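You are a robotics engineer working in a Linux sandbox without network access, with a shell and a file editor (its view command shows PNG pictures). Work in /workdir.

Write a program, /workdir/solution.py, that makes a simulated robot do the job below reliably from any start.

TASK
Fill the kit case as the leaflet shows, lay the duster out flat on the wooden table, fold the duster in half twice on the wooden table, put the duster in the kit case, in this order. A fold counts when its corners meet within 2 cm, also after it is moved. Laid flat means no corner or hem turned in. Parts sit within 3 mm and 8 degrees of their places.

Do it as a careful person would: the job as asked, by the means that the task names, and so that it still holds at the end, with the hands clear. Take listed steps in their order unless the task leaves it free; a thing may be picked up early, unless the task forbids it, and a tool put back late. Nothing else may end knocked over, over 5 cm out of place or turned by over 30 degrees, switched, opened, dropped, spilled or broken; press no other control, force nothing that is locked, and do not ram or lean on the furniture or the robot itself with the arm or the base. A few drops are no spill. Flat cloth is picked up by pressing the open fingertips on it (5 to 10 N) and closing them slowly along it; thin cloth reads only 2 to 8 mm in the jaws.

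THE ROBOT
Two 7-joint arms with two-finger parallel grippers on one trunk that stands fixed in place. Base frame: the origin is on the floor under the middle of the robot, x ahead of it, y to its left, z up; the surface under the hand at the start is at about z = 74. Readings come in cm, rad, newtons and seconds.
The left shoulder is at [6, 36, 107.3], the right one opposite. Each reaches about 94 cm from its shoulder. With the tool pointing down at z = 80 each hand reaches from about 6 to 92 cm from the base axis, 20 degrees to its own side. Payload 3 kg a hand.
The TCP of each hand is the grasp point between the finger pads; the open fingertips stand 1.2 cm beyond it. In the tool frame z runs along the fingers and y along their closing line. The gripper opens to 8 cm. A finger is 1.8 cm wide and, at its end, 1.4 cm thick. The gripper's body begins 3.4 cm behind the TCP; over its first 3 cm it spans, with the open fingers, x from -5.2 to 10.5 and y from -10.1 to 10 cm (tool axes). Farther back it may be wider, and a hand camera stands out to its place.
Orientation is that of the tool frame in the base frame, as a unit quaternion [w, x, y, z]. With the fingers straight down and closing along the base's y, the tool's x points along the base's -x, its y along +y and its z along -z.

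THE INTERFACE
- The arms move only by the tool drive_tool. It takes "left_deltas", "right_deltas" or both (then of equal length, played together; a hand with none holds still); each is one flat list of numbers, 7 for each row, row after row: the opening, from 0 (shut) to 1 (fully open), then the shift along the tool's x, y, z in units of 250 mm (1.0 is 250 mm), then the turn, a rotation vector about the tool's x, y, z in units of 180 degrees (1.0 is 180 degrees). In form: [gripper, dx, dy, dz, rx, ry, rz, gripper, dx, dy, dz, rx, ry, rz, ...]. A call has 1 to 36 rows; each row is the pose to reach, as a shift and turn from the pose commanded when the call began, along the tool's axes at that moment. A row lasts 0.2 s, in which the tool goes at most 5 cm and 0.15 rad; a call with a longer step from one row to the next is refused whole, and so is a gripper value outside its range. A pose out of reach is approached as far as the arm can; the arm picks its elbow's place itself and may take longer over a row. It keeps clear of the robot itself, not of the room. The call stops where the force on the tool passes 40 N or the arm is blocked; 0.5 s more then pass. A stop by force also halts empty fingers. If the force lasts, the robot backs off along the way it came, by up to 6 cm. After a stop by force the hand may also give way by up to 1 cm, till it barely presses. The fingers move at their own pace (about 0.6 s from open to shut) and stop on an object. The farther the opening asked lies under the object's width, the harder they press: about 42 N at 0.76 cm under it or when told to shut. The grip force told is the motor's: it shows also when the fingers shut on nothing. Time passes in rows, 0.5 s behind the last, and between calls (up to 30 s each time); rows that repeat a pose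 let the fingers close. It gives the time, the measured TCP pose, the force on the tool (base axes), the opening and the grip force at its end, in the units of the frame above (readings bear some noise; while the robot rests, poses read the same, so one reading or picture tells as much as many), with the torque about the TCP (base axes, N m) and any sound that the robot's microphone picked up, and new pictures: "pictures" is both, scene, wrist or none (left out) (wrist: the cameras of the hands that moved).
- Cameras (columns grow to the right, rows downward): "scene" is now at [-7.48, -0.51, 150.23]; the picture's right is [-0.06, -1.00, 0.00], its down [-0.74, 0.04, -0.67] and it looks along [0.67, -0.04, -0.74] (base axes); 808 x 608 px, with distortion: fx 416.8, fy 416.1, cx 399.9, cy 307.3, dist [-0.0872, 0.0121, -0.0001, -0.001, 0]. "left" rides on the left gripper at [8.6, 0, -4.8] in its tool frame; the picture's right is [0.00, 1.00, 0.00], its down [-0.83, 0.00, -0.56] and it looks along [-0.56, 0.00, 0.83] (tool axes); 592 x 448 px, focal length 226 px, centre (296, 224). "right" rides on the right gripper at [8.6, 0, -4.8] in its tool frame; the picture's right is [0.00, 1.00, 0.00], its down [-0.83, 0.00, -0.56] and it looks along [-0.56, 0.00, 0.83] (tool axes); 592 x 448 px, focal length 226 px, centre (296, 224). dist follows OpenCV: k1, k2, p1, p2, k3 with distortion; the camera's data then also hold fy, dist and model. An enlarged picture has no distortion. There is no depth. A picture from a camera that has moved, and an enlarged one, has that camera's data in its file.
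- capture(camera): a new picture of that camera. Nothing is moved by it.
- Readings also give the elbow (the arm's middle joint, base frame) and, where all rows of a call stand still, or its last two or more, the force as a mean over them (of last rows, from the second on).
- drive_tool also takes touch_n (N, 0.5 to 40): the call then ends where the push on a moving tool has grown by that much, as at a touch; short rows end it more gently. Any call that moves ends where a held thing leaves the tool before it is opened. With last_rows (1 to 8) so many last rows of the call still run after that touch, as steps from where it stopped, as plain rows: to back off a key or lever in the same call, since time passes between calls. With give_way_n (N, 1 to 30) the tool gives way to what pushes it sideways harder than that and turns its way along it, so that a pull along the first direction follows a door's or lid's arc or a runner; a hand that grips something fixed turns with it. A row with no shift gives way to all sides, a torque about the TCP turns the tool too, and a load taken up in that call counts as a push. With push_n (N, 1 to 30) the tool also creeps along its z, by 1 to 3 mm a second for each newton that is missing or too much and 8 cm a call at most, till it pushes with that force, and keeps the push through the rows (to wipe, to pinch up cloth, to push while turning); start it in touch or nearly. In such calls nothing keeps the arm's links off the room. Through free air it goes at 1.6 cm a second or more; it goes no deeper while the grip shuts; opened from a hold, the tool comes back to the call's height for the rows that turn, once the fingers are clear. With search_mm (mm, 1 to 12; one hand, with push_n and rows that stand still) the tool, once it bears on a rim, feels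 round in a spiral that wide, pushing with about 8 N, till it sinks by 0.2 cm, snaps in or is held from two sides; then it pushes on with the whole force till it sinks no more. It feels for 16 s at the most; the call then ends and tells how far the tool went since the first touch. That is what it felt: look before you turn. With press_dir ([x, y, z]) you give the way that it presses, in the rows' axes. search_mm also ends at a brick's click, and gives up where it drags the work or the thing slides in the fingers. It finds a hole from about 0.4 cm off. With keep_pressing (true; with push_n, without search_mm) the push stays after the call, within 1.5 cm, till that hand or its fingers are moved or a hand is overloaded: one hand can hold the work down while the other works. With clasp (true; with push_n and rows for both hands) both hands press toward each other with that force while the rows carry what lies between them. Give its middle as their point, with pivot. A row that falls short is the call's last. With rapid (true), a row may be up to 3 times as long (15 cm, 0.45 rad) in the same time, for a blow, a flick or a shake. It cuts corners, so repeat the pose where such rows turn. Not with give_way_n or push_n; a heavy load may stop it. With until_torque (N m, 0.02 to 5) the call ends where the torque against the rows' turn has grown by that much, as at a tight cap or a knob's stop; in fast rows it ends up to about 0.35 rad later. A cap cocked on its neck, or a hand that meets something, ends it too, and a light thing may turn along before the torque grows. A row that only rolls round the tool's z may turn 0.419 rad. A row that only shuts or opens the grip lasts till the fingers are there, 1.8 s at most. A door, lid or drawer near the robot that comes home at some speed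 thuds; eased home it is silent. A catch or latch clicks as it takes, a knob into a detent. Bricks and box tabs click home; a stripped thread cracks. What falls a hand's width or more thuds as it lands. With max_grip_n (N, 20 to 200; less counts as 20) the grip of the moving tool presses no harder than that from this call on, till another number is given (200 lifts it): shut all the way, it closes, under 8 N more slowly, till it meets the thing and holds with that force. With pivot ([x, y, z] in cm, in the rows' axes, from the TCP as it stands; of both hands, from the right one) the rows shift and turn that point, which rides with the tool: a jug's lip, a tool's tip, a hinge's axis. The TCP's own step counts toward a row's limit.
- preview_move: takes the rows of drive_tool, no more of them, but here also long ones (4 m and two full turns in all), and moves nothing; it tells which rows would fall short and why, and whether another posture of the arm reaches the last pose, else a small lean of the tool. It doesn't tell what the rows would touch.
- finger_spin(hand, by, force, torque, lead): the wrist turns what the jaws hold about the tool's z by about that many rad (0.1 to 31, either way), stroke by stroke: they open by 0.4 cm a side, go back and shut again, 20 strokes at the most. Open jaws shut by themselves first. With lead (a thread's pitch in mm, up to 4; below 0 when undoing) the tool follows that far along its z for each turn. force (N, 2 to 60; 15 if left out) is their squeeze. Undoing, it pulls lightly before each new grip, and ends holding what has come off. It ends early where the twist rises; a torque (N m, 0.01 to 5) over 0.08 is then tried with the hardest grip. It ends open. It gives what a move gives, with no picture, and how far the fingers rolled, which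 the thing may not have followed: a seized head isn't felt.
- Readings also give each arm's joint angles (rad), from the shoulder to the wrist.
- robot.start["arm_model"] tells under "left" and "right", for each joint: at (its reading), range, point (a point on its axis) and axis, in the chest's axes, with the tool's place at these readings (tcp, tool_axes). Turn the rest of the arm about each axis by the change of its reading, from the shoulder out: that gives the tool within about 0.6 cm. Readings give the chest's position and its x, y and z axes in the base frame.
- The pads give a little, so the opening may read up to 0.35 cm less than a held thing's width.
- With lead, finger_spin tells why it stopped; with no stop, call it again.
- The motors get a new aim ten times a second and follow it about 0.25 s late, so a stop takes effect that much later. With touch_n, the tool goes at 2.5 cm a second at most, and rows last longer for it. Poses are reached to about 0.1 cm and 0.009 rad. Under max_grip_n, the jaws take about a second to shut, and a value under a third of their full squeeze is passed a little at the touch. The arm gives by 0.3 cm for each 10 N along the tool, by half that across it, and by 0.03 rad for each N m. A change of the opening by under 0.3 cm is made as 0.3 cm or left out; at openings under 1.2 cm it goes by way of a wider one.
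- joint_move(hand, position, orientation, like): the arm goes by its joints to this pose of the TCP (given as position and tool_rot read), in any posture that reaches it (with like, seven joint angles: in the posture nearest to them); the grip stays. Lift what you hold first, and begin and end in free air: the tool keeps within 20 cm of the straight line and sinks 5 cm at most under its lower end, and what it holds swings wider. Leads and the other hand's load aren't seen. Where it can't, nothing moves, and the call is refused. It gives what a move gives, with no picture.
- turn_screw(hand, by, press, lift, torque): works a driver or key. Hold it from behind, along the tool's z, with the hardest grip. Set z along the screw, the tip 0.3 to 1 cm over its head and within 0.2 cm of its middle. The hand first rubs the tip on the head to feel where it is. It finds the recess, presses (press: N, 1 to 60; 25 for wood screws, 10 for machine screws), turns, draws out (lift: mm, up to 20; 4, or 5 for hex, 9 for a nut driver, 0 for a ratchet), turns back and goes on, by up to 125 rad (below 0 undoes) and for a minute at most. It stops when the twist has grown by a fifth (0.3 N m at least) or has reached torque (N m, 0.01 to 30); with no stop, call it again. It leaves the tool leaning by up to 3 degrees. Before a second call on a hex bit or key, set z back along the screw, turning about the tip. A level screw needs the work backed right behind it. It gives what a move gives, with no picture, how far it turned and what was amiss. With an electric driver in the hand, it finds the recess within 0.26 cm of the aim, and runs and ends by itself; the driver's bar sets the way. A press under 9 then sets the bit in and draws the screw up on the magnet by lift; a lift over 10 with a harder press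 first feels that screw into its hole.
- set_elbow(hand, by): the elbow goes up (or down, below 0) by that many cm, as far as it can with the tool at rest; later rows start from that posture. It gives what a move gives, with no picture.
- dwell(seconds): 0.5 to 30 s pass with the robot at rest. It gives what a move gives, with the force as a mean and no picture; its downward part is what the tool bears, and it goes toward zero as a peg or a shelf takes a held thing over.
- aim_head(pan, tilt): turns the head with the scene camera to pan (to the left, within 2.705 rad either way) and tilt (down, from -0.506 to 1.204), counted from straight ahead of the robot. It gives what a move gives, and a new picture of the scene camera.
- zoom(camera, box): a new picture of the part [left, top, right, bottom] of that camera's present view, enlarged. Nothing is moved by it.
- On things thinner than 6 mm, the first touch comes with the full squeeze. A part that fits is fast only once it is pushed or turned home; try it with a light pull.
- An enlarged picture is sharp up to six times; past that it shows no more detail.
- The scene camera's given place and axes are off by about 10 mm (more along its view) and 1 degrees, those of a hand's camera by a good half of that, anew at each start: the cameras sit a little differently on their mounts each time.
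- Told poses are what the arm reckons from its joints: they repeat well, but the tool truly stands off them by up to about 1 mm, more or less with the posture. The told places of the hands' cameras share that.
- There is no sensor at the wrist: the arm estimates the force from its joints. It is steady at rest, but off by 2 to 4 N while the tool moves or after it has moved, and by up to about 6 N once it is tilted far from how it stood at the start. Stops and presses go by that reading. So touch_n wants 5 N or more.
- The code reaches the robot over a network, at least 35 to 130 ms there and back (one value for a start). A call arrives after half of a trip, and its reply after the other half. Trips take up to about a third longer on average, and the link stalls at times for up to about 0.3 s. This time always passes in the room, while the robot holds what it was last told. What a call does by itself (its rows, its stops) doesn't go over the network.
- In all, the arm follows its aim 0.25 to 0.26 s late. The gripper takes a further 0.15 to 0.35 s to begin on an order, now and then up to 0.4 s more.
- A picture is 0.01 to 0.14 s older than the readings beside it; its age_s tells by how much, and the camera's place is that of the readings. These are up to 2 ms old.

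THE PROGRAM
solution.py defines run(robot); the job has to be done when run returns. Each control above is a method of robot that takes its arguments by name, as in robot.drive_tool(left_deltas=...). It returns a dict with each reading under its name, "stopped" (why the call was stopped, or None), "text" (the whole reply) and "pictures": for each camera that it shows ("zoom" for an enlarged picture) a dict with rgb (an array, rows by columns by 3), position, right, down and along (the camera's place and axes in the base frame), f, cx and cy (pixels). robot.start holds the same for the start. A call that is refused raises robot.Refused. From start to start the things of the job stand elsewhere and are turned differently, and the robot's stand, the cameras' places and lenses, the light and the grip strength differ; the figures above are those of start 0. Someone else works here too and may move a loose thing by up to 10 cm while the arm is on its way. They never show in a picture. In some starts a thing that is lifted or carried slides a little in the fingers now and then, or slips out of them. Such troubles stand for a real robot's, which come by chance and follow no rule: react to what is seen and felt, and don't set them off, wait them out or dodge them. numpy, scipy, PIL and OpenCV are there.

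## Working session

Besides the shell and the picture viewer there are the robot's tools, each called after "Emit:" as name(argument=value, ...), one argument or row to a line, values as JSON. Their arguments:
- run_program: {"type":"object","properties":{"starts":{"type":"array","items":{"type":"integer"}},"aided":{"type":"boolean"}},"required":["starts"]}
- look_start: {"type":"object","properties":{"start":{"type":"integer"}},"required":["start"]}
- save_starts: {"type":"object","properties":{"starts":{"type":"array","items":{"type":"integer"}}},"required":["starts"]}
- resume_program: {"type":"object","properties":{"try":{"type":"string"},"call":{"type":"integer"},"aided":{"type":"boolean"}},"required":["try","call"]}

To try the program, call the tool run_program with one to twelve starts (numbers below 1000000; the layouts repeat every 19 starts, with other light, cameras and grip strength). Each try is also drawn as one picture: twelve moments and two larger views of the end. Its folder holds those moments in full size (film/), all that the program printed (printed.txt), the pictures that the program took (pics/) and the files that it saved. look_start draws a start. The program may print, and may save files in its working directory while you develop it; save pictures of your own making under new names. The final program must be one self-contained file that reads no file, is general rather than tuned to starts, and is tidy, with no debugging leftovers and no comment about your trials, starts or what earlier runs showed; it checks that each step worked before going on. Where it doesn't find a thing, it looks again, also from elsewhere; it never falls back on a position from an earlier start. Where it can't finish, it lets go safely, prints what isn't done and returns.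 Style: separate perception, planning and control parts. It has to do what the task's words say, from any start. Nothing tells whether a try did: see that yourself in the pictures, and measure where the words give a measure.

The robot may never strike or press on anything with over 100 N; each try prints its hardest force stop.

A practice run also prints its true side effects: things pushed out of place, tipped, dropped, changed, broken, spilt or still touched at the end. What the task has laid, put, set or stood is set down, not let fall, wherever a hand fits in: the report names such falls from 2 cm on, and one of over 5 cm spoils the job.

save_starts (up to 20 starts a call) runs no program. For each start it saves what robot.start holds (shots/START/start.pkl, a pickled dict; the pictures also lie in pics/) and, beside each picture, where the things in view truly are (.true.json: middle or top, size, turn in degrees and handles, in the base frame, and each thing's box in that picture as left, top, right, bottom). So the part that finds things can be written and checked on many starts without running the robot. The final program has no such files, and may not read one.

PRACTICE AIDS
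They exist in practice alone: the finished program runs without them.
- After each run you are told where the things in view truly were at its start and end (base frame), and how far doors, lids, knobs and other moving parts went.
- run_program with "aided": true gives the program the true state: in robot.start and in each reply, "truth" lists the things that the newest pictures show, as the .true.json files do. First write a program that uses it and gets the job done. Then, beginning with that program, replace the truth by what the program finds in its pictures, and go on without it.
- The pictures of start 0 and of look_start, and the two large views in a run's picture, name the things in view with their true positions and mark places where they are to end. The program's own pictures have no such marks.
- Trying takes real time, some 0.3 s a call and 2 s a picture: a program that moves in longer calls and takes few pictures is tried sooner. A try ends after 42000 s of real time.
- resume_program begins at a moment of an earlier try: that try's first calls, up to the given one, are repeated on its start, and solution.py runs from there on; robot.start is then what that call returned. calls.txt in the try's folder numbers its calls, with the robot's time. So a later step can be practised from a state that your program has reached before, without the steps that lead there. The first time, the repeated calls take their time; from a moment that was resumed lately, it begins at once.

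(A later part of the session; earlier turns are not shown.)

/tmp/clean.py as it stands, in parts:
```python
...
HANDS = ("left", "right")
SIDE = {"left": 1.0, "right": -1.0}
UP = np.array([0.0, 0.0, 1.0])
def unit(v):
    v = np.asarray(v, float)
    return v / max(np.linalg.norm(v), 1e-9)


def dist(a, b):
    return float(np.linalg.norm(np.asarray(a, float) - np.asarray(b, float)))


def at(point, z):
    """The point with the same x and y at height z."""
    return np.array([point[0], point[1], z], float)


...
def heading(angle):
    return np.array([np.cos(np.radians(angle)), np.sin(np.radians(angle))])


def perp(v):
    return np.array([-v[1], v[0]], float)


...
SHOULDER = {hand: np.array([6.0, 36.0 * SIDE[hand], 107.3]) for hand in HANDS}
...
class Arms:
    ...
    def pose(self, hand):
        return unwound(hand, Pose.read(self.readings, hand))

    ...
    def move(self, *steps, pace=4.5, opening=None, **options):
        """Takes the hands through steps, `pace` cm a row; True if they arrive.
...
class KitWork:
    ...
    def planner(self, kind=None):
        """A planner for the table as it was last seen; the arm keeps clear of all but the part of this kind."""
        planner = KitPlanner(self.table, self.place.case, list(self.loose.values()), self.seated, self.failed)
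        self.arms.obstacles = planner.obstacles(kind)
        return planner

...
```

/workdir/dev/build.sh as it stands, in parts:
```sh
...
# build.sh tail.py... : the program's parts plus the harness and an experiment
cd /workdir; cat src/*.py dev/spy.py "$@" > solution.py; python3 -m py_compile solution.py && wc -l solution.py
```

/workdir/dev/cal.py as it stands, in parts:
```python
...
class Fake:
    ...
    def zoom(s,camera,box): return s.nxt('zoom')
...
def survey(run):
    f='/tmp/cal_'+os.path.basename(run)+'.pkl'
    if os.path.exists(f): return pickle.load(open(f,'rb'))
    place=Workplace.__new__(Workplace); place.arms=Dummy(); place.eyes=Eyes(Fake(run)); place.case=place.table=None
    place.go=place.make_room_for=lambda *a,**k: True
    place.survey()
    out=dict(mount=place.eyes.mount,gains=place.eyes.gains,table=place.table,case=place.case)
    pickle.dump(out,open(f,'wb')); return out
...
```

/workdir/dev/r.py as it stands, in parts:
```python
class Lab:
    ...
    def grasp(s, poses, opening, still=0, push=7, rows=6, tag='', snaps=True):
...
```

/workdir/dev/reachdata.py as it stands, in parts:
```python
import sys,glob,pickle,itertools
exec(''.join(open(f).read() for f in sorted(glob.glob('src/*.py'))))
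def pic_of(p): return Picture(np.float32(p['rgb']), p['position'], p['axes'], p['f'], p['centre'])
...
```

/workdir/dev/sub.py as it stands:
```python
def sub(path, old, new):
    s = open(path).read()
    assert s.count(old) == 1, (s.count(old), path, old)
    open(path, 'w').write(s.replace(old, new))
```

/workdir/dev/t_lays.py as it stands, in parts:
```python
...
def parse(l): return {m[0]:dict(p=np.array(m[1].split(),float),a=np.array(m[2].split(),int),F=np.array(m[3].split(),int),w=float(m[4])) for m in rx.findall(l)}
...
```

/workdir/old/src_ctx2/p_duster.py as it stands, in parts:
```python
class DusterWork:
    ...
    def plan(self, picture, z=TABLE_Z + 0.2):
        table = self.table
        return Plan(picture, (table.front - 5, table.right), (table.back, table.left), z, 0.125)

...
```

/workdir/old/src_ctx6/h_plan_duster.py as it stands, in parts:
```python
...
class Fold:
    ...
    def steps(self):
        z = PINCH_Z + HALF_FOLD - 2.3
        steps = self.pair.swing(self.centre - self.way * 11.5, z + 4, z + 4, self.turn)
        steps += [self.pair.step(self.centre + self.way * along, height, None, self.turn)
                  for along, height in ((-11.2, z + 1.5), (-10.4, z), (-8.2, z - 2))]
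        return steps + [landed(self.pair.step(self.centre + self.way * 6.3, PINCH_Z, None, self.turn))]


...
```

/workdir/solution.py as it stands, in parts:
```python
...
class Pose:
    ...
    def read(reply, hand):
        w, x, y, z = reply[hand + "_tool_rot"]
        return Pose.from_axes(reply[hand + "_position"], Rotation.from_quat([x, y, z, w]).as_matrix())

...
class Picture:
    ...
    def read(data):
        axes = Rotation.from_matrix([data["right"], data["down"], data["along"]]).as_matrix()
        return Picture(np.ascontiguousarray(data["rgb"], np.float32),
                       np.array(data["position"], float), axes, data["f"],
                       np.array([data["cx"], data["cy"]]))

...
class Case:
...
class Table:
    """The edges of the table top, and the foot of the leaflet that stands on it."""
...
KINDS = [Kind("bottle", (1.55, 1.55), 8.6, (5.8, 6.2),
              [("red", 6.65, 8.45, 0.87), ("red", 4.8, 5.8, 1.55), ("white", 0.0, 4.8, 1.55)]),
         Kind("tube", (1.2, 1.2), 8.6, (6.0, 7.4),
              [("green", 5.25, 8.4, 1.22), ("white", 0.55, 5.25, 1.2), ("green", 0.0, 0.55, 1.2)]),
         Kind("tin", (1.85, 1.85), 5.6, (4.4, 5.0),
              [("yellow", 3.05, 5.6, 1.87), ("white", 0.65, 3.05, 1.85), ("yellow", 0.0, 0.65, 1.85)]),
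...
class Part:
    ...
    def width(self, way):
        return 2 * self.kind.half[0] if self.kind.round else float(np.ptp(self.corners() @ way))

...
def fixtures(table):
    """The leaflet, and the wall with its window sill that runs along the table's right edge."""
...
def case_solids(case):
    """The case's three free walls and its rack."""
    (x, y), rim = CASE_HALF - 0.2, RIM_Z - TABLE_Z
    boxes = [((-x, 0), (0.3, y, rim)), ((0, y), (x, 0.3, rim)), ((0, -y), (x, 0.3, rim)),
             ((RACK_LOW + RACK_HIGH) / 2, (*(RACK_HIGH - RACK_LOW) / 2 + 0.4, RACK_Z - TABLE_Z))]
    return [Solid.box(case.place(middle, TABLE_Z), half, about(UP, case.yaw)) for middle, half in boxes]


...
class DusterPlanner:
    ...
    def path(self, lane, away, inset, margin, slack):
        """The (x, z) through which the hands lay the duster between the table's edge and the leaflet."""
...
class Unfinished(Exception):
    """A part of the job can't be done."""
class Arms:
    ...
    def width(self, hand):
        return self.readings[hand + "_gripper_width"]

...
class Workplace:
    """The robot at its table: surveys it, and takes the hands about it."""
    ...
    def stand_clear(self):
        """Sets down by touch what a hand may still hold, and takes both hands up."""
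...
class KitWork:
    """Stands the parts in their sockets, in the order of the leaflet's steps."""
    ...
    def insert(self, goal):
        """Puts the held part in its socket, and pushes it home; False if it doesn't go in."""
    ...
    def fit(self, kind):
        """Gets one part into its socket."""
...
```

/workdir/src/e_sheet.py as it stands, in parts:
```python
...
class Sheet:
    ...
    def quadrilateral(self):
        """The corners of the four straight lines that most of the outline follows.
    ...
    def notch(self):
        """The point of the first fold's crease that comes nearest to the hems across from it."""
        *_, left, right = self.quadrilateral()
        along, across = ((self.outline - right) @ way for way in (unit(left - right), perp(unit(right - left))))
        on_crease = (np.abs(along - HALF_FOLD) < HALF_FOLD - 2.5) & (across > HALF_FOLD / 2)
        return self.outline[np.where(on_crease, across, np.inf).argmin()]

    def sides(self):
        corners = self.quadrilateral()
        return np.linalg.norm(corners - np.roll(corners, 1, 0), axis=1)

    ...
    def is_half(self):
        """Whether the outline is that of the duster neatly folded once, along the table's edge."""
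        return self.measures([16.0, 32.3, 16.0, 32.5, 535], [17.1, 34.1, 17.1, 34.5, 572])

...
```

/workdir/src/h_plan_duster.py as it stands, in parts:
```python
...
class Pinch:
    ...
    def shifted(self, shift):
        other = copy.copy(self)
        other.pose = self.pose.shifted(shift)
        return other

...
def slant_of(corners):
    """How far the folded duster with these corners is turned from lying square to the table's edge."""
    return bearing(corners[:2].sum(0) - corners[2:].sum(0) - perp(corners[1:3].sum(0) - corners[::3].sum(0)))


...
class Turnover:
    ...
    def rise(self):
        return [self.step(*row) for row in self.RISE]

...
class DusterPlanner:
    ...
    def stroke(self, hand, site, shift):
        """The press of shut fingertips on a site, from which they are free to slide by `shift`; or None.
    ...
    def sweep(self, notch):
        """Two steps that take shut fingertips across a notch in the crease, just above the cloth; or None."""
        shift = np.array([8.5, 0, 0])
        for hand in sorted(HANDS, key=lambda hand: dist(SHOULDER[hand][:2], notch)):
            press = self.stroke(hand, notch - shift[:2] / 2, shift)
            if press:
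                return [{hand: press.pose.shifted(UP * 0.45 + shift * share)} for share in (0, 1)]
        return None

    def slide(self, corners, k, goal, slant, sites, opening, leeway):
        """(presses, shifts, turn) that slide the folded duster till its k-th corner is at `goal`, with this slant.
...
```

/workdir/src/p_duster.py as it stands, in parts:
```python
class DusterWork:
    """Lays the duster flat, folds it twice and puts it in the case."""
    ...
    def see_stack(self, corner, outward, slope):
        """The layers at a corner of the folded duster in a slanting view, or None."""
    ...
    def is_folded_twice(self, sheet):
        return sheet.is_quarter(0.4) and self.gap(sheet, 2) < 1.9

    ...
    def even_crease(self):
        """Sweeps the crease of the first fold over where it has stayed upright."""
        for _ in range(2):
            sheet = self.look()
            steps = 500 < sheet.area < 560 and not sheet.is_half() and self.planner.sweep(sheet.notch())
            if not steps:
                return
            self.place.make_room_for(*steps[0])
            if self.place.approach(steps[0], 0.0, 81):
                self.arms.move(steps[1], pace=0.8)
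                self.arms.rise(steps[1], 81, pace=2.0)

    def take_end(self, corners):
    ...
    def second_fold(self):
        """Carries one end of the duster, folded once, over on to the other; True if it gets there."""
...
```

```bash
cd /workdir; cat > dev/res.py <<'EOF'
"""build solution.py = src + harness that restores the survey of a clean run: python dev/res.py RUN_DIR BODY_FILE"""
import sys,glob; sys.path.insert(0,'dev')
from cal import *
c=survey(sys.argv[1])
lit=lambda v: 'np.array(%r)'%v.tolist() if isinstance(v,np.ndarray) else repr(v.item() if hasattr(v,'item') else v)
D=lambda d:'{'+', '.join('%r: %s'%(k,lit(v)) for k,v in d.items())+'}'
h='''

def restored(robot):
    place = Workplace(robot)
    place.eyes.mount, place.eyes.gains = %s, %s
    place.table = Table.__new__(Table); place.table.__dict__.update(%s)
    place.case = Case(%r, %r, %r)
    place.arms.obstacles = fixtures(place.table) + case_solids(place.case)
    return place

'''%(D(c['mount']),D(c['gains']),D(c['table'].__dict__),float(c['case'].middle[0]),float(c['case'].middle[1]),float(c['case'].yaw))
open('solution.py','w').write(''.join(open(f).read() for f in sorted(glob.glob('src/*.py')))+h+open(sys.argv[2]).read())
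EOF
cat > dev/r_tin.py <<'EOF'
def run(robot):
    place = restored(robot)
    kit = KitWork(place)
    kit.seated = list(KINDS[:2])
    take = kit.take
    def logged(plan):
        ok = take(plan)
        print("TAKE", ok, np.round(plan.grasp.position, 1), np.round(plan.grasp.angles), plan.opening, place.arms.width("right"), place.arms.stopped, place.arms.readings["time"], flush=True)
        if place.arms.readings["time"] > 420:
            raise Unfinished("long")
        return ok
    kit.take = logged
    find = kit.find_parts
    def timed(thorough):
        if place.arms.readings["time"] > 420:
            raise Unfinished("long")
        find(thorough)
    kit.find_parts = timed
    try:
        kit.fit(KINDS[2])
        print("seated")
    except Unfinished as e:
        print(e)
    place.stand_clear()
EOF
python dev/res.py runs/089_start404 dev/r_tin.py; tail -42 solution.py | head -12 | cut -c1-400; python -c "import ast;ast.parse(open('solution.py').read())"
```

```text
    try:
        place.survey()
        for name, work in list(jobs.items()):
            work(place).run()
            del jobs[name]
    except (Unfinished, robot.Refused) as trouble:
        print(f"Not done: {', '.join(jobs)} ({trouble}).")
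    place.stand_clear()


def restored(robot):
    place = Workplace(robot)
```

Emit:
resume_program(
  try="089_start404",
  call=112,
)

```text
start 404: the program ran to its end; ended at 234 s after 28 calls; force stops 0; side effects: none; picture: runs/090_start404/film.png
truly, at the start (base frame, cm): contact fluid bottle middle [42.8, -75.1, 78.3], turned 29.0 degrees; swab tube middle [37.5, -67.2, 78.3], turned -101.0 degrees; polish tin middle [79.7, -67.6, 76.8], turned -94.0 degrees; dust brush middle [48.9, -69.4, 77.8], turned -101.0 degrees; cleaning cartridge middle [69.3, -71.6, 77.3], turned -70.0 degrees; duster middle [59.5, 15.6, 76.4], its own corners [[56.2, 10.3, 74.1], [48.3, 18.0, 74.1], [62.5, 12.9, 80.1], [63.1, 8.5, 74.1]], 20% lying open; wooden table top [65.0, -21.5, 74.0], turned 90.0 degrees; kit case top [45.7, -49.0, 74.4], turned 90.0 degrees
truly, at the end (base frame, cm): contact fluid bottle middle [61.5, -40.8, 79.7], turned 148.0 degrees; swab tube middle [61.5, -44.9, 79.7], turned 49.0 degrees; polish tin middle [61.6, -49.3, 78.2], turned -70.0 degrees; dust brush middle [48.9, -69.4, 77.8], turned -101.0 degrees; cleaning cartridge middle [69.3, -71.6, 77.3], turned -70.0 degrees; duster middle [59.5, 15.6, 76.4], its own corners [[56.2, 10.3, 74.1], [48.3, 18.0, 74.1], [62.5, 12.9, 80.1], [63.1, 8.5, 74.1]], 20% lying open; wooden table top [65.0, -21.5, 74.0], turned 90.0 degrees; kit case top [46.0, -48.8, 74.4], turned 89.0 degrees; kit case middle [50.3, -48.9, 76.0], turned -91.0 degrees; leaflet middle [82.2, -36.5, 87.3], turned -73.0 degrees; grey supply plug middle [51.0, 45.9, 74.6], turned 180.0 degrees; red phono plug middle [46.0, 58.9, 74.6], turned 180.0 degrees
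TAKE True [ 85.5 -66.4  79. ] [ 60.  -8. -27.] 7.107006067828708 3.86 None 203.3
seated
```

```bash
cd /workdir; cat > dev/r_notch.py <<'EOF'
def run(robot):
    place = restored(robot)
    work = DusterWork(place)
    work.seen_at, work.folded = 1.0, True
    look, gap = work.look, work.gap
    def logged(*a):
        sheet = look(*a)
        print("LOOK", round(place.arms.readings["time"]), round(sheet.area), np.round(sheet.sides(), 1), sheet.is_half(), flush=True)
        return sheet
    def gapped(*a):
        g = gap(*a)
        print("GAP", round(g, 1), flush=True)
        return g
    work.look, work.gap = logged, gapped
    work.even_crease()
    print("second", work.second_fold() and work.is_folded_twice(work.look()))
EOF
python dev/res.py runs/089_start410 dev/r_notch.py; sed -n 333,337p runs/089_start410/calls.txt
```

```text
333 593.1 s drive_tool
334 593.1 s capture
335 593.5 s zoom
336 593.9 s preview_move
337 597.2 s drive_tool
```

Emit:
resume_program(
  try="089_start410",
  call=335,
)

```text
start 410: the program ran to its end; ended at 634 s after 31 calls; force stops 1, the hardest at 48 N; side effects: none; picture: runs/091_start410/film.png
truly, at the start (base frame, cm): contact fluid bottle middle [50.0, -56.3, 78.3], turned -64.0 degrees; swab tube middle [40.6, -53.7, 78.3], turned 161.0 degrees; polish tin middle [63.2, -63.5, 76.8], turned -124.0 degrees; dust brush middle [66.8, -57.5, 77.8], turned -114.0 degrees; cleaning cartridge middle [79.5, -50.5, 77.3], turned -37.0 degrees; duster middle [67.7, 25.0, 76.2], its own corners [[64.9, 20.2, 74.1], [55.4, 24.3, 74.1], [70.9, 22.7, 79.2], [75.3, 18.9, 74.1]], 23% lying open; wooden table top [70.0, -11.5, 74.0], turned 90.0 degrees; kit case top [50.7, -39.0, 74.4], turned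 90.0 degrees; kit case middle [55.0, -39.0, 76.0], turned -90.0 degrees; leaflet middle [88.3, -10.4, 87.3], turned -82.0 degrees
truly, at the end (base frame, cm): contact fluid bottle middle [66.2, -30.9, 79.7], turned -63.0 degrees; swab tube middle [66.1, -35.0, 79.7], turned -138.0 degrees; polish tin middle [66.2, -39.4, 78.2], turned 26.0 degrees; dust brush middle [66.1, -43.6, 79.2], turned 36.0 degrees; cleaning cartridge middle [66.2, -47.6, 78.7], turned 0.0 degrees; duster middle [55.2, -0.7, 74.3], its own corners [[50.9, -19.2, 74.4], [53.9, -18.1, 74.5], [43.2, 12.3, 74.7], [42.2, 13.3, 74.1]], 53% lying open; wooden table top [70.0, -11.5, 74.0], turned 90.0 degrees; kit case top [50.7, -39.0, 74.4], turned 90.0 degrees; kit case middle [55.0, -39.1, 76.0], turned -90.0 degrees
LOOK 594 532 [14.5 33.  16.9 34.2] False
LOOK 615 533 [14.9 33.  16.7 33.7] False
LOOK 633 588 [18.5 33.5 16.4 33.2] False
second False
```

```bash
cd /workdir; cat runs/091_start410/calls.txt | tail -32 | tr '\n' ';'; python - <<'EOF'
import cv2,numpy as np,glob,os
fs=sorted(glob.glob('runs/091_start410/pics/*zoom.png'),key=lambda p:int(os.path.basename(p).split('_')[0]))[-3:]
ims=[cv2.imread(f) for f in fs]; ims=[cv2.resize(i,(600,int(600*i.shape[0]/i.shape[1]))) for i in ims]; h=max(i.shape[0] for i in ims)
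cv2.imwrite('v/n410.png',np.hstack([np.pad(i,((0,h-i.shape[0]),(0,0),(0,0))) for i in ims]))
EOF
```

```text
335 593.5 s zoom;336 593.6 s preview_move;337 594.4 s drive_tool;338 594.5 s capture;339 594.8 s zoom;340 595.2 s preview_move;341 598.5 s drive_tool;342 598.7 s preview_move;343 602.2 s drive_tool;344 603.0 s drive_tool;345 604.1 s drive_tool;346 607.6 s drive_tool;347 608.8 s drive_tool;348 610.0 s drive_tool;349 610.1 s preview_move;350 611.5 s set_elbow;351 615.1 s drive_tool;352 615.1 s capture;353 615.4 s zoom;354 615.9 s preview_move;355 618.6 s drive_tool;356 618.7 s preview_move;357 622.4 s drive_tool;358 623.9 s drive_tool;359 625.1 s drive_tool;360 627.9 s drive_tool;361 629.0 s drive_tool;362 630.0 s drive_tool;363 630.1 s preview_move;364 633.2 s drive_tool;365 633.3 s capture;366 633.6 s zoom;
```

View /workdir/v/n410.png

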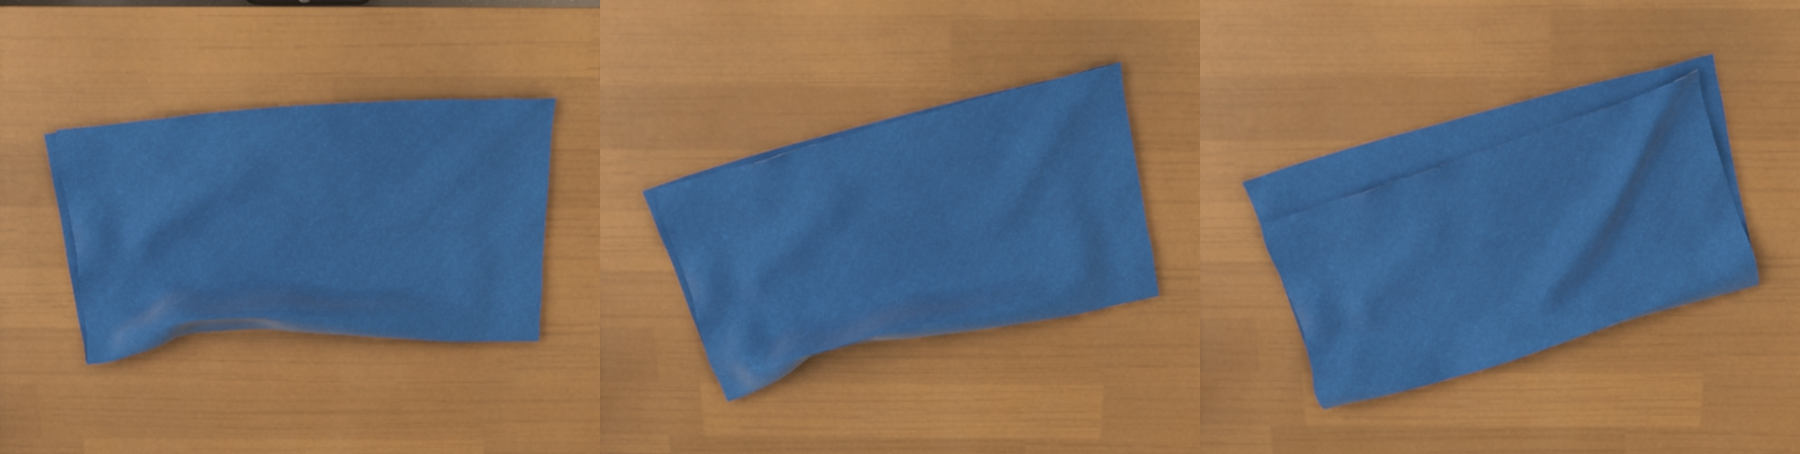

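```bash
cd /workdir; cat > dev/r_notch.py <<'EOF'
def run(robot):
    place = restored(robot)
    work = DusterWork(place)
    work.seen_at, work.folded = 1.0, True
    look, gap = work.look, work.gap
    def logged(*a):
        sheet = look(*a)
        print("LOOK", round(place.arms.readings["time"]), round(sheet.area), np.round(sheet.sides(), 1), sheet.is_half(), np.round(sheet.middle), flush=True)
        return sheet
    work.look = logged
    sheet = work.look()
    work.see_stack(at(sheet.notch() + [2, 0], 74.1), np.array([1.0, 0]), -1.0)
    corners = sheet.quadrilateral()
    inward, along = heading(slant_of(corners)), heading(slant_of(corners) + 90)
    sites = {"left": corners[2] + inward * 5.5 - along * 4, "right": corners[3] + inward * 5.5 + along * 4}
    work.stroke(*work.planner.slide(corners, 3, corners[3] - [4.5, 0], slant_of(corners), sites, 3.0, 0.5))
    work.look()
EOF
python dev/res.py runs/089_start410 dev/r_notch.py
```

```text
(no output)
```

Emit:
resume_program(
  try="089_start410",
  call=335,
)

```text
start 410: the program ran to its end; ended at 624 s after 22 calls; force stops 0; side effects: none; picture: runs/092_start410/film.png
truly, at the start (base frame, cm): contact fluid bottle middle [50.0, -56.3, 78.3], turned -64.0 degrees; swab tube middle [40.6, -53.7, 78.3], turned 161.0 degrees; polish tin middle [63.2, -63.5, 76.8], turned -124.0 degrees; dust brush middle [66.8, -57.5, 77.8], turned -114.0 degrees; cleaning cartridge middle [79.5, -50.5, 77.3], turned -37.0 degrees; duster middle [67.7, 25.0, 76.2], its own corners [[64.9, 20.2, 74.1], [55.4, 24.3, 74.1], [70.9, 22.7, 79.2], [75.3, 18.9, 74.1]], 23% lying open; wooden table top [70.0, -11.5, 74.0], turned 90.0 degrees; kit case top [50.7, -39.0, 74.4], turned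 90.0 degrees; kit case middle [55.0, -39.0, 76.0], turned -90.0 degrees; leaflet middle [88.3, -10.4, 87.3], turned -82.0 degrees
truly, at the end (base frame, cm): contact fluid bottle middle [66.2, -30.9, 79.7], turned -63.0 degrees; swab tube middle [66.1, -35.0, 79.7], turned -138.0 degrees; polish tin middle [66.2, -39.4, 78.2], turned 26.0 degrees; dust brush middle [66.1, -43.6, 79.2], turned 36.0 degrees; cleaning cartridge middle [66.2, -47.6, 78.7], turned 0.0 degrees; duster middle [45.1, 0.5, 74.3], its own corners [[38.7, -17.1, 74.3], [38.5, -16.2, 74.2], [36.3, 17.1, 74.4], [36.3, 16.5, 74.1]], 50% lying open; wooden table top [70.0, -11.5, 74.0], turned 90.0 degrees; kit case top [50.7, -39.0, 74.4], turned 90.0 degrees; kit case middle [55.0, -39.1, 76.0], turned -90.0 degrees
LOOK 595 532 [14.5 32.9 16.9 34.2] False [49.  1.]
LOOK 624 531 [14.5 33.3 16.8 34. ] False [45.  1.]
```

```bash
cd /workdir; cat > dev/last.py <<'EOF'
import cv2,numpy as np,glob,os,sys
d=sorted(glob.glob('runs/*'))[-1]
fs=sorted(glob.glob(d+'/pics/*zoom.png'),key=lambda p:int(os.path.basename(p).split('_')[0]))[-int(sys.argv[1]):]
ims=[cv2.imread(f) for f in fs]; ims=[cv2.resize(i,(560,int(560*i.shape[0]/i.shape[1]))) for i in ims]; h=max(i.shape[0] for i in ims)
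cv2.imwrite('v/last.png',np.uint8(np.clip(np.hstack([np.pad(i,((0,h-i.shape[0]),(0,0),(0,0))) for i in ims])*1.4,0,255)))
EOF
python dev/last.py 3
```

```text
(no output)
```

View /workdir/v/last.png

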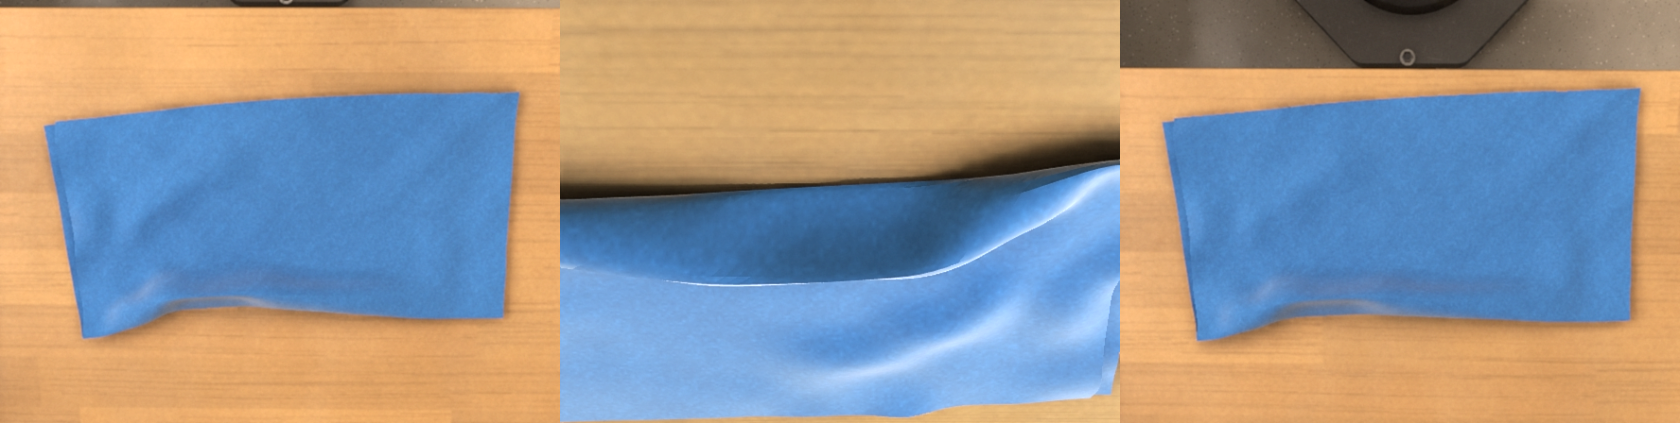

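```bash
cd /workdir; python - <<'EOF'
exec(open('dev/sub.py').read())
sub('src/h_plan_duster.py','''        """Two steps that take shut fingertips across a notch in the crease, just above the cloth; or None."""
        shift = np.array([8.5, 0, 0])
        for hand in sorted(HANDS, key=lambda hand: dist(SHOULDER[hand][:2], notch)):
            press = self.stroke(hand, notch - shift[:2] / 2, shift)
            if press:
                return [{hand: press.pose.shifted(UP * 0.45 + shift * share)} for share in (0, 1)]
        return None
''','''        """Steps in which shut fingertips tip the crease over where it stands up in a notch; or None."""
        for hand in sorted(HANDS, key=lambda hand: dist(SHOULDER[hand][:2], notch)):
            press = self.stroke(hand, notch, np.zeros(3))
            if press:
                return [{hand: press.pose.shifted([x, 0, up])}
                        for x, up in ((-4, 1.8), (-0.8, 1.7), (0.2, 1.1), (0.7, 0.15))]
        return None
''')
sub('src/p_duster.py','''                self.arms.move(steps[1], pace=0.8)
                self.arms.rise(steps[1], 81, pace=2.0)
''','''                self.arms.move(*steps[1:], pace=0.5)
                self.arms.rise(steps[0], 81, pace=2.0)
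''')
EOF
cat > dev/r_notch.py <<'EOF'
def run(robot):
    place = restored(robot)
    work = DusterWork(place)
    work.seen_at, work.folded = 1.0, True
    look, gap = work.look, work.gap
    def logged(*a):
        sheet = look(*a)
        print("LOOK", round(place.arms.readings["time"]), round(sheet.area), np.round(sheet.sides(), 1), sheet.is_half(), np.round(sheet.middle), flush=True)
        return sheet
    work.look = logged
    work.even_crease()
    work.look()
EOF
python dev/res.py runs/089_start410 dev/r_notch.py
```

```text
(no output)
```

Emit:
resume_program(
  try="089_start410",
  call=335,
)

```text
start 410: the program ran to its end; ended at 631 s after 31 calls; force stops 0; side effects: none; picture: runs/093_start410/film.png
truly, at the start (base frame, cm): contact fluid bottle middle [50.0, -56.3, 78.3], turned -64.0 degrees; swab tube middle [40.6, -53.7, 78.3], turned 161.0 degrees; polish tin middle [63.2, -63.5, 76.8], turned -124.0 degrees; dust brush middle [66.8, -57.5, 77.8], turned -114.0 degrees; cleaning cartridge middle [79.5, -50.5, 77.3], turned -37.0 degrees; duster middle [67.7, 25.0, 76.2], its own corners [[64.9, 20.2, 74.1], [55.4, 24.3, 74.1], [70.9, 22.7, 79.2], [75.3, 18.9, 74.1]], 23% lying open; wooden table top [70.0, -11.5, 74.0], turned 90.0 degrees; kit case top [50.7, -39.0, 74.4], turned 90.0 degrees; kit case middle [55.0, -39.0, 76.0], turned -90.0 degrees; leaflet middle [88.3, -10.4, 87.3], turned -82.0 degrees
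truly, at the end (base frame, cm): contact fluid bottle middle [66.2, -30.9, 79.7], turned -63.0 degrees; swab tube middle [66.1, -35.0, 79.7], turned -138.0 degrees; polish tin middle [66.2, -39.4, 78.2], turned 26.0 degrees; dust brush middle [66.1, -43.6, 79.2], turned 36.0 degrees; cleaning cartridge middle [66.2, -47.6, 78.7], turned 0.0 degrees; duster middle [51.3, -0.1, 74.3], its own corners [[44.8, -17.6, 74.4], [47.4, -17.4, 74.3], [41.5, 15.3, 74.4], [41.4, 16.0, 74.1]], 51% lying open; wooden table top [70.0, -11.5, 74.0], turned 90.0 degrees; kit case top [50.7, -39.0, 74.4], turned 90.0 degrees; kit case middle [55.0, -39.1, 76.0], turned -90.0 degrees
LOOK 594 532 [14.5 33.  16.9 34.2] False [49.  1.]
LOOK 614 532 [15.2 32.4 16.7 33.5] False [51.  0.]
LOOK 631 565 [17.7 32.6 16.1 33.6] False [51. -0.]
```

```bash
cd /workdir; python dev/last.py 3
```

```text
(no output)
```

View /workdir/v/last.png

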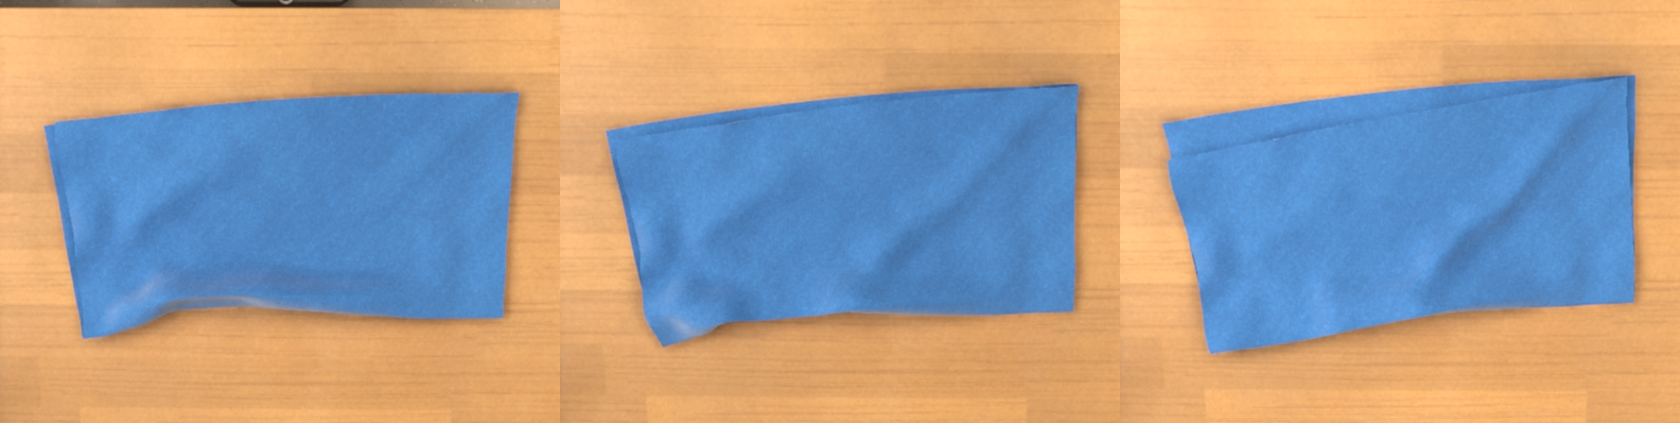

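```bash
cd /workdir; cat > dev/r_notch.py <<'EOF'
def run(robot):
    place = restored(robot)
    work = DusterWork(place)
    work.seen_at, work.folded = 1.0, True
    look, gap = work.look, work.gap
    def logged(*a):
        sheet = look(*a)
        print("LOOK", round(place.arms.readings["time"]), round(sheet.area), np.round(sheet.sides(), 1), sheet.is_half(), np.round(sheet.middle), flush=True)
        return sheet
    work.look = logged
    sheet = work.look()
    corners = sheet.quadrilateral()
    along = unit(corners[2] - corners[3]); inward = -perp(along)
    ends = {hand: sheet.outline[(sheet.outline @ (inward + SIDE[hand] * along)).argmax()] for hand in HANDS}
    shifts = {hand: at(SIDE[hand] * along * 1.0, 0) for hand in HANDS}
    presses = {hand: work.planner.stroke(hand, ends[hand] - inward * 1.5 - SIDE[hand] * along * 1.8, shifts[hand]) for hand in HANDS}
    work.stroke(presses, shifts)
    work.look()
EOF
python dev/res.py runs/089_start410 dev/r_notch.py
```

```text
(no output)
```

Emit:
resume_program(
  try="089_start410",
  call=335,
)

```text
start 410: the program ran to its end; ended at 611 s after 15 calls; force stops 0; side effects: none; picture: runs/094_start410/film.png
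truly, at the start (base frame, cm): contact fluid bottle middle [50.0, -56.3, 78.3], turned -64.0 degrees; swab tube middle [40.6, -53.7, 78.3], turned 161.0 degrees; polish tin middle [63.2, -63.5, 76.8], turned -124.0 degrees; dust brush middle [66.8, -57.5, 77.8], turned -114.0 degrees; cleaning cartridge middle [79.5, -50.5, 77.3], turned -37.0 degrees; duster middle [67.7, 25.0, 76.2], its own corners [[64.9, 20.2, 74.1], [55.4, 24.3, 74.1], [70.9, 22.7, 79.2], [75.3, 18.9, 74.1]], 23% lying open; wooden table top [70.0, -11.5, 74.0], turned 90.0 degrees; kit case top [50.7, -39.0, 74.4], turned 90.0 degrees; kit case middle [55.0, -39.0, 76.0], turned -90.0 degrees; leaflet middle [88.3, -10.4, 87.3], turned -82.0 degrees
truly, at the end (base frame, cm): contact fluid bottle middle [66.2, -30.9, 79.7], turned -63.0 degrees; swab tube middle [66.1, -35.0, 79.7], turned -138.0 degrees; polish tin middle [66.2, -39.4, 78.2], turned 26.0 degrees; dust brush middle [66.1, -43.6, 79.2], turned 36.0 degrees; cleaning cartridge middle [66.2, -47.6, 78.7], turned 0.0 degrees; duster middle [49.7, 0.6, 74.2], its own corners [[43.1, -17.1, 74.2], [42.9, -16.2, 74.2], [40.7, 17.3, 74.4], [40.8, 16.7, 74.1]], 51% lying open; wooden table top [70.0, -11.5, 74.0], turned 90.0 degrees; kit case top [50.7, -39.0, 74.4], turned 90.0 degrees; kit case middle [55.0, -39.1, 76.0], turned -90.0 degrees
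LOOK 594 532 [14.5 33.  16.9 34.2] False [49.  1.]
LOOK 610 563 [16.3 33.7 16.6 34. ] True [50.  1.]
```

```bash
cd /workdir; python dev/last.py 2
```

```text
(no output)
```

View /workdir/v/last.png

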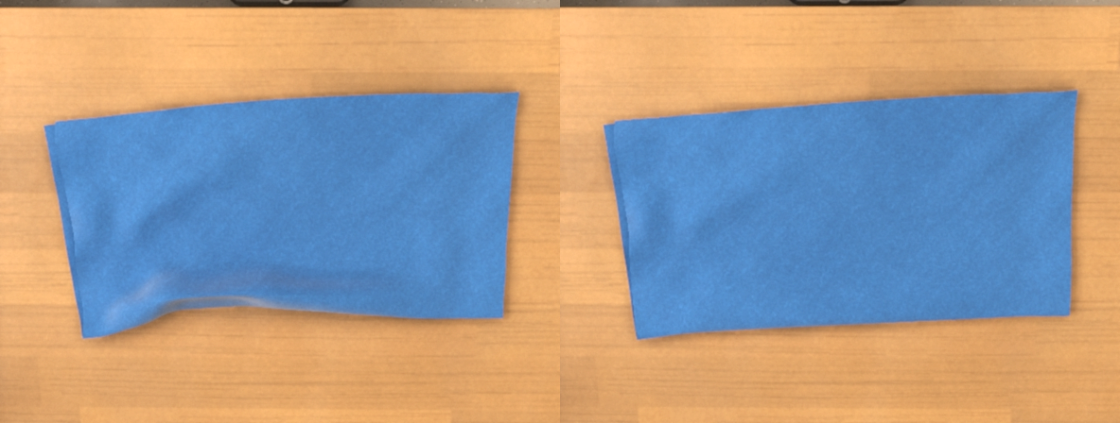

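```bash
cd /workdir && ls src && grep -n "notch\|sweep\|even_crease\|PATIENCE\|GRACE" src/*.py && cat dev/r_notch.py
```

```text
a_geometry.py
b_pictures.py
c_case.py
d_table.py
e_sheet.py
f_parts.py
g_room.py
h_plan_duster.py
i_plan_kit.py
k_arms.py
m_place.py
n_kit.py
p_duster.py
z_run.py
src/e_sheet.py:121:    def notch(self):
src/h_plan_duster.py:484:    def sweep(self, notch):
src/h_plan_duster.py:485:        """Steps in which shut fingertips tip the crease over where it stands up in a notch; or None."""
src/h_plan_duster.py:486:        for hand in sorted(HANDS, key=lambda hand: dist(SHOULDER[hand][:2], notch)):
src/h_plan_duster.py:487:            press = self.stroke(hand, notch, np.zeros(3))
src/p_duster.py:6:    PATIENCE = 12000                 # seconds after which the duster isn't begun anew
src/p_duster.py:7:    GRACE = 600                      # and how much longer laying it flat may go on
src/p_duster.py:116:    def sweep_shut(self, hands):
src/p_duster.py:134:            self.sweep_shut(swept)
src/p_duster.py:318:        while self.arms.readings["time"] < self.PATIENCE + self.GRACE:
src/p_duster.py:401:            self.even_crease()
src/p_duster.py:403:    def even_crease(self):
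src/p_duster.py:407:            steps = 500 < sheet.area < 560 and not sheet.is_half() and self.planner.sweep(sheet.notch())
src/p_duster.py:485:        while self.arms.readings["time"] < self.PATIENCE:
def run(robot):
    place = restored(robot)
    work = DusterWork(place)
    work.seen_at, work.folded = 1.0, True
    look, gap = work.look, work.gap
    def logged(*a):
        sheet = look(*a)
        print("LOOK", round(place.arms.readings["time"]), round(sheet.area), np.round(sheet.sides(), 1), sheet.is_half(), np.round(sheet.middle), flush=True)
        return sheet
    work.look = logged
    sheet = work.look()
    corners = sheet.quadrilateral()
    along = unit(corners[2] - corners[3]); inward = -perp(along)
    ends = {hand: sheet.outline[(sheet.outline @ (inward + SIDE[hand] * along)).argmax()] for hand in HANDS}
    shifts = {hand: at(SIDE[hand] * along * 1.0, 0) for hand in HANDS}
    presses = {hand: work.planner.stroke(hand, ends[hand] - inward * 1.5 - SIDE[hand] * along * 1.8, shifts[hand]) for hand in HANDS}
    work.stroke(presses, shifts)
    work.look()
```

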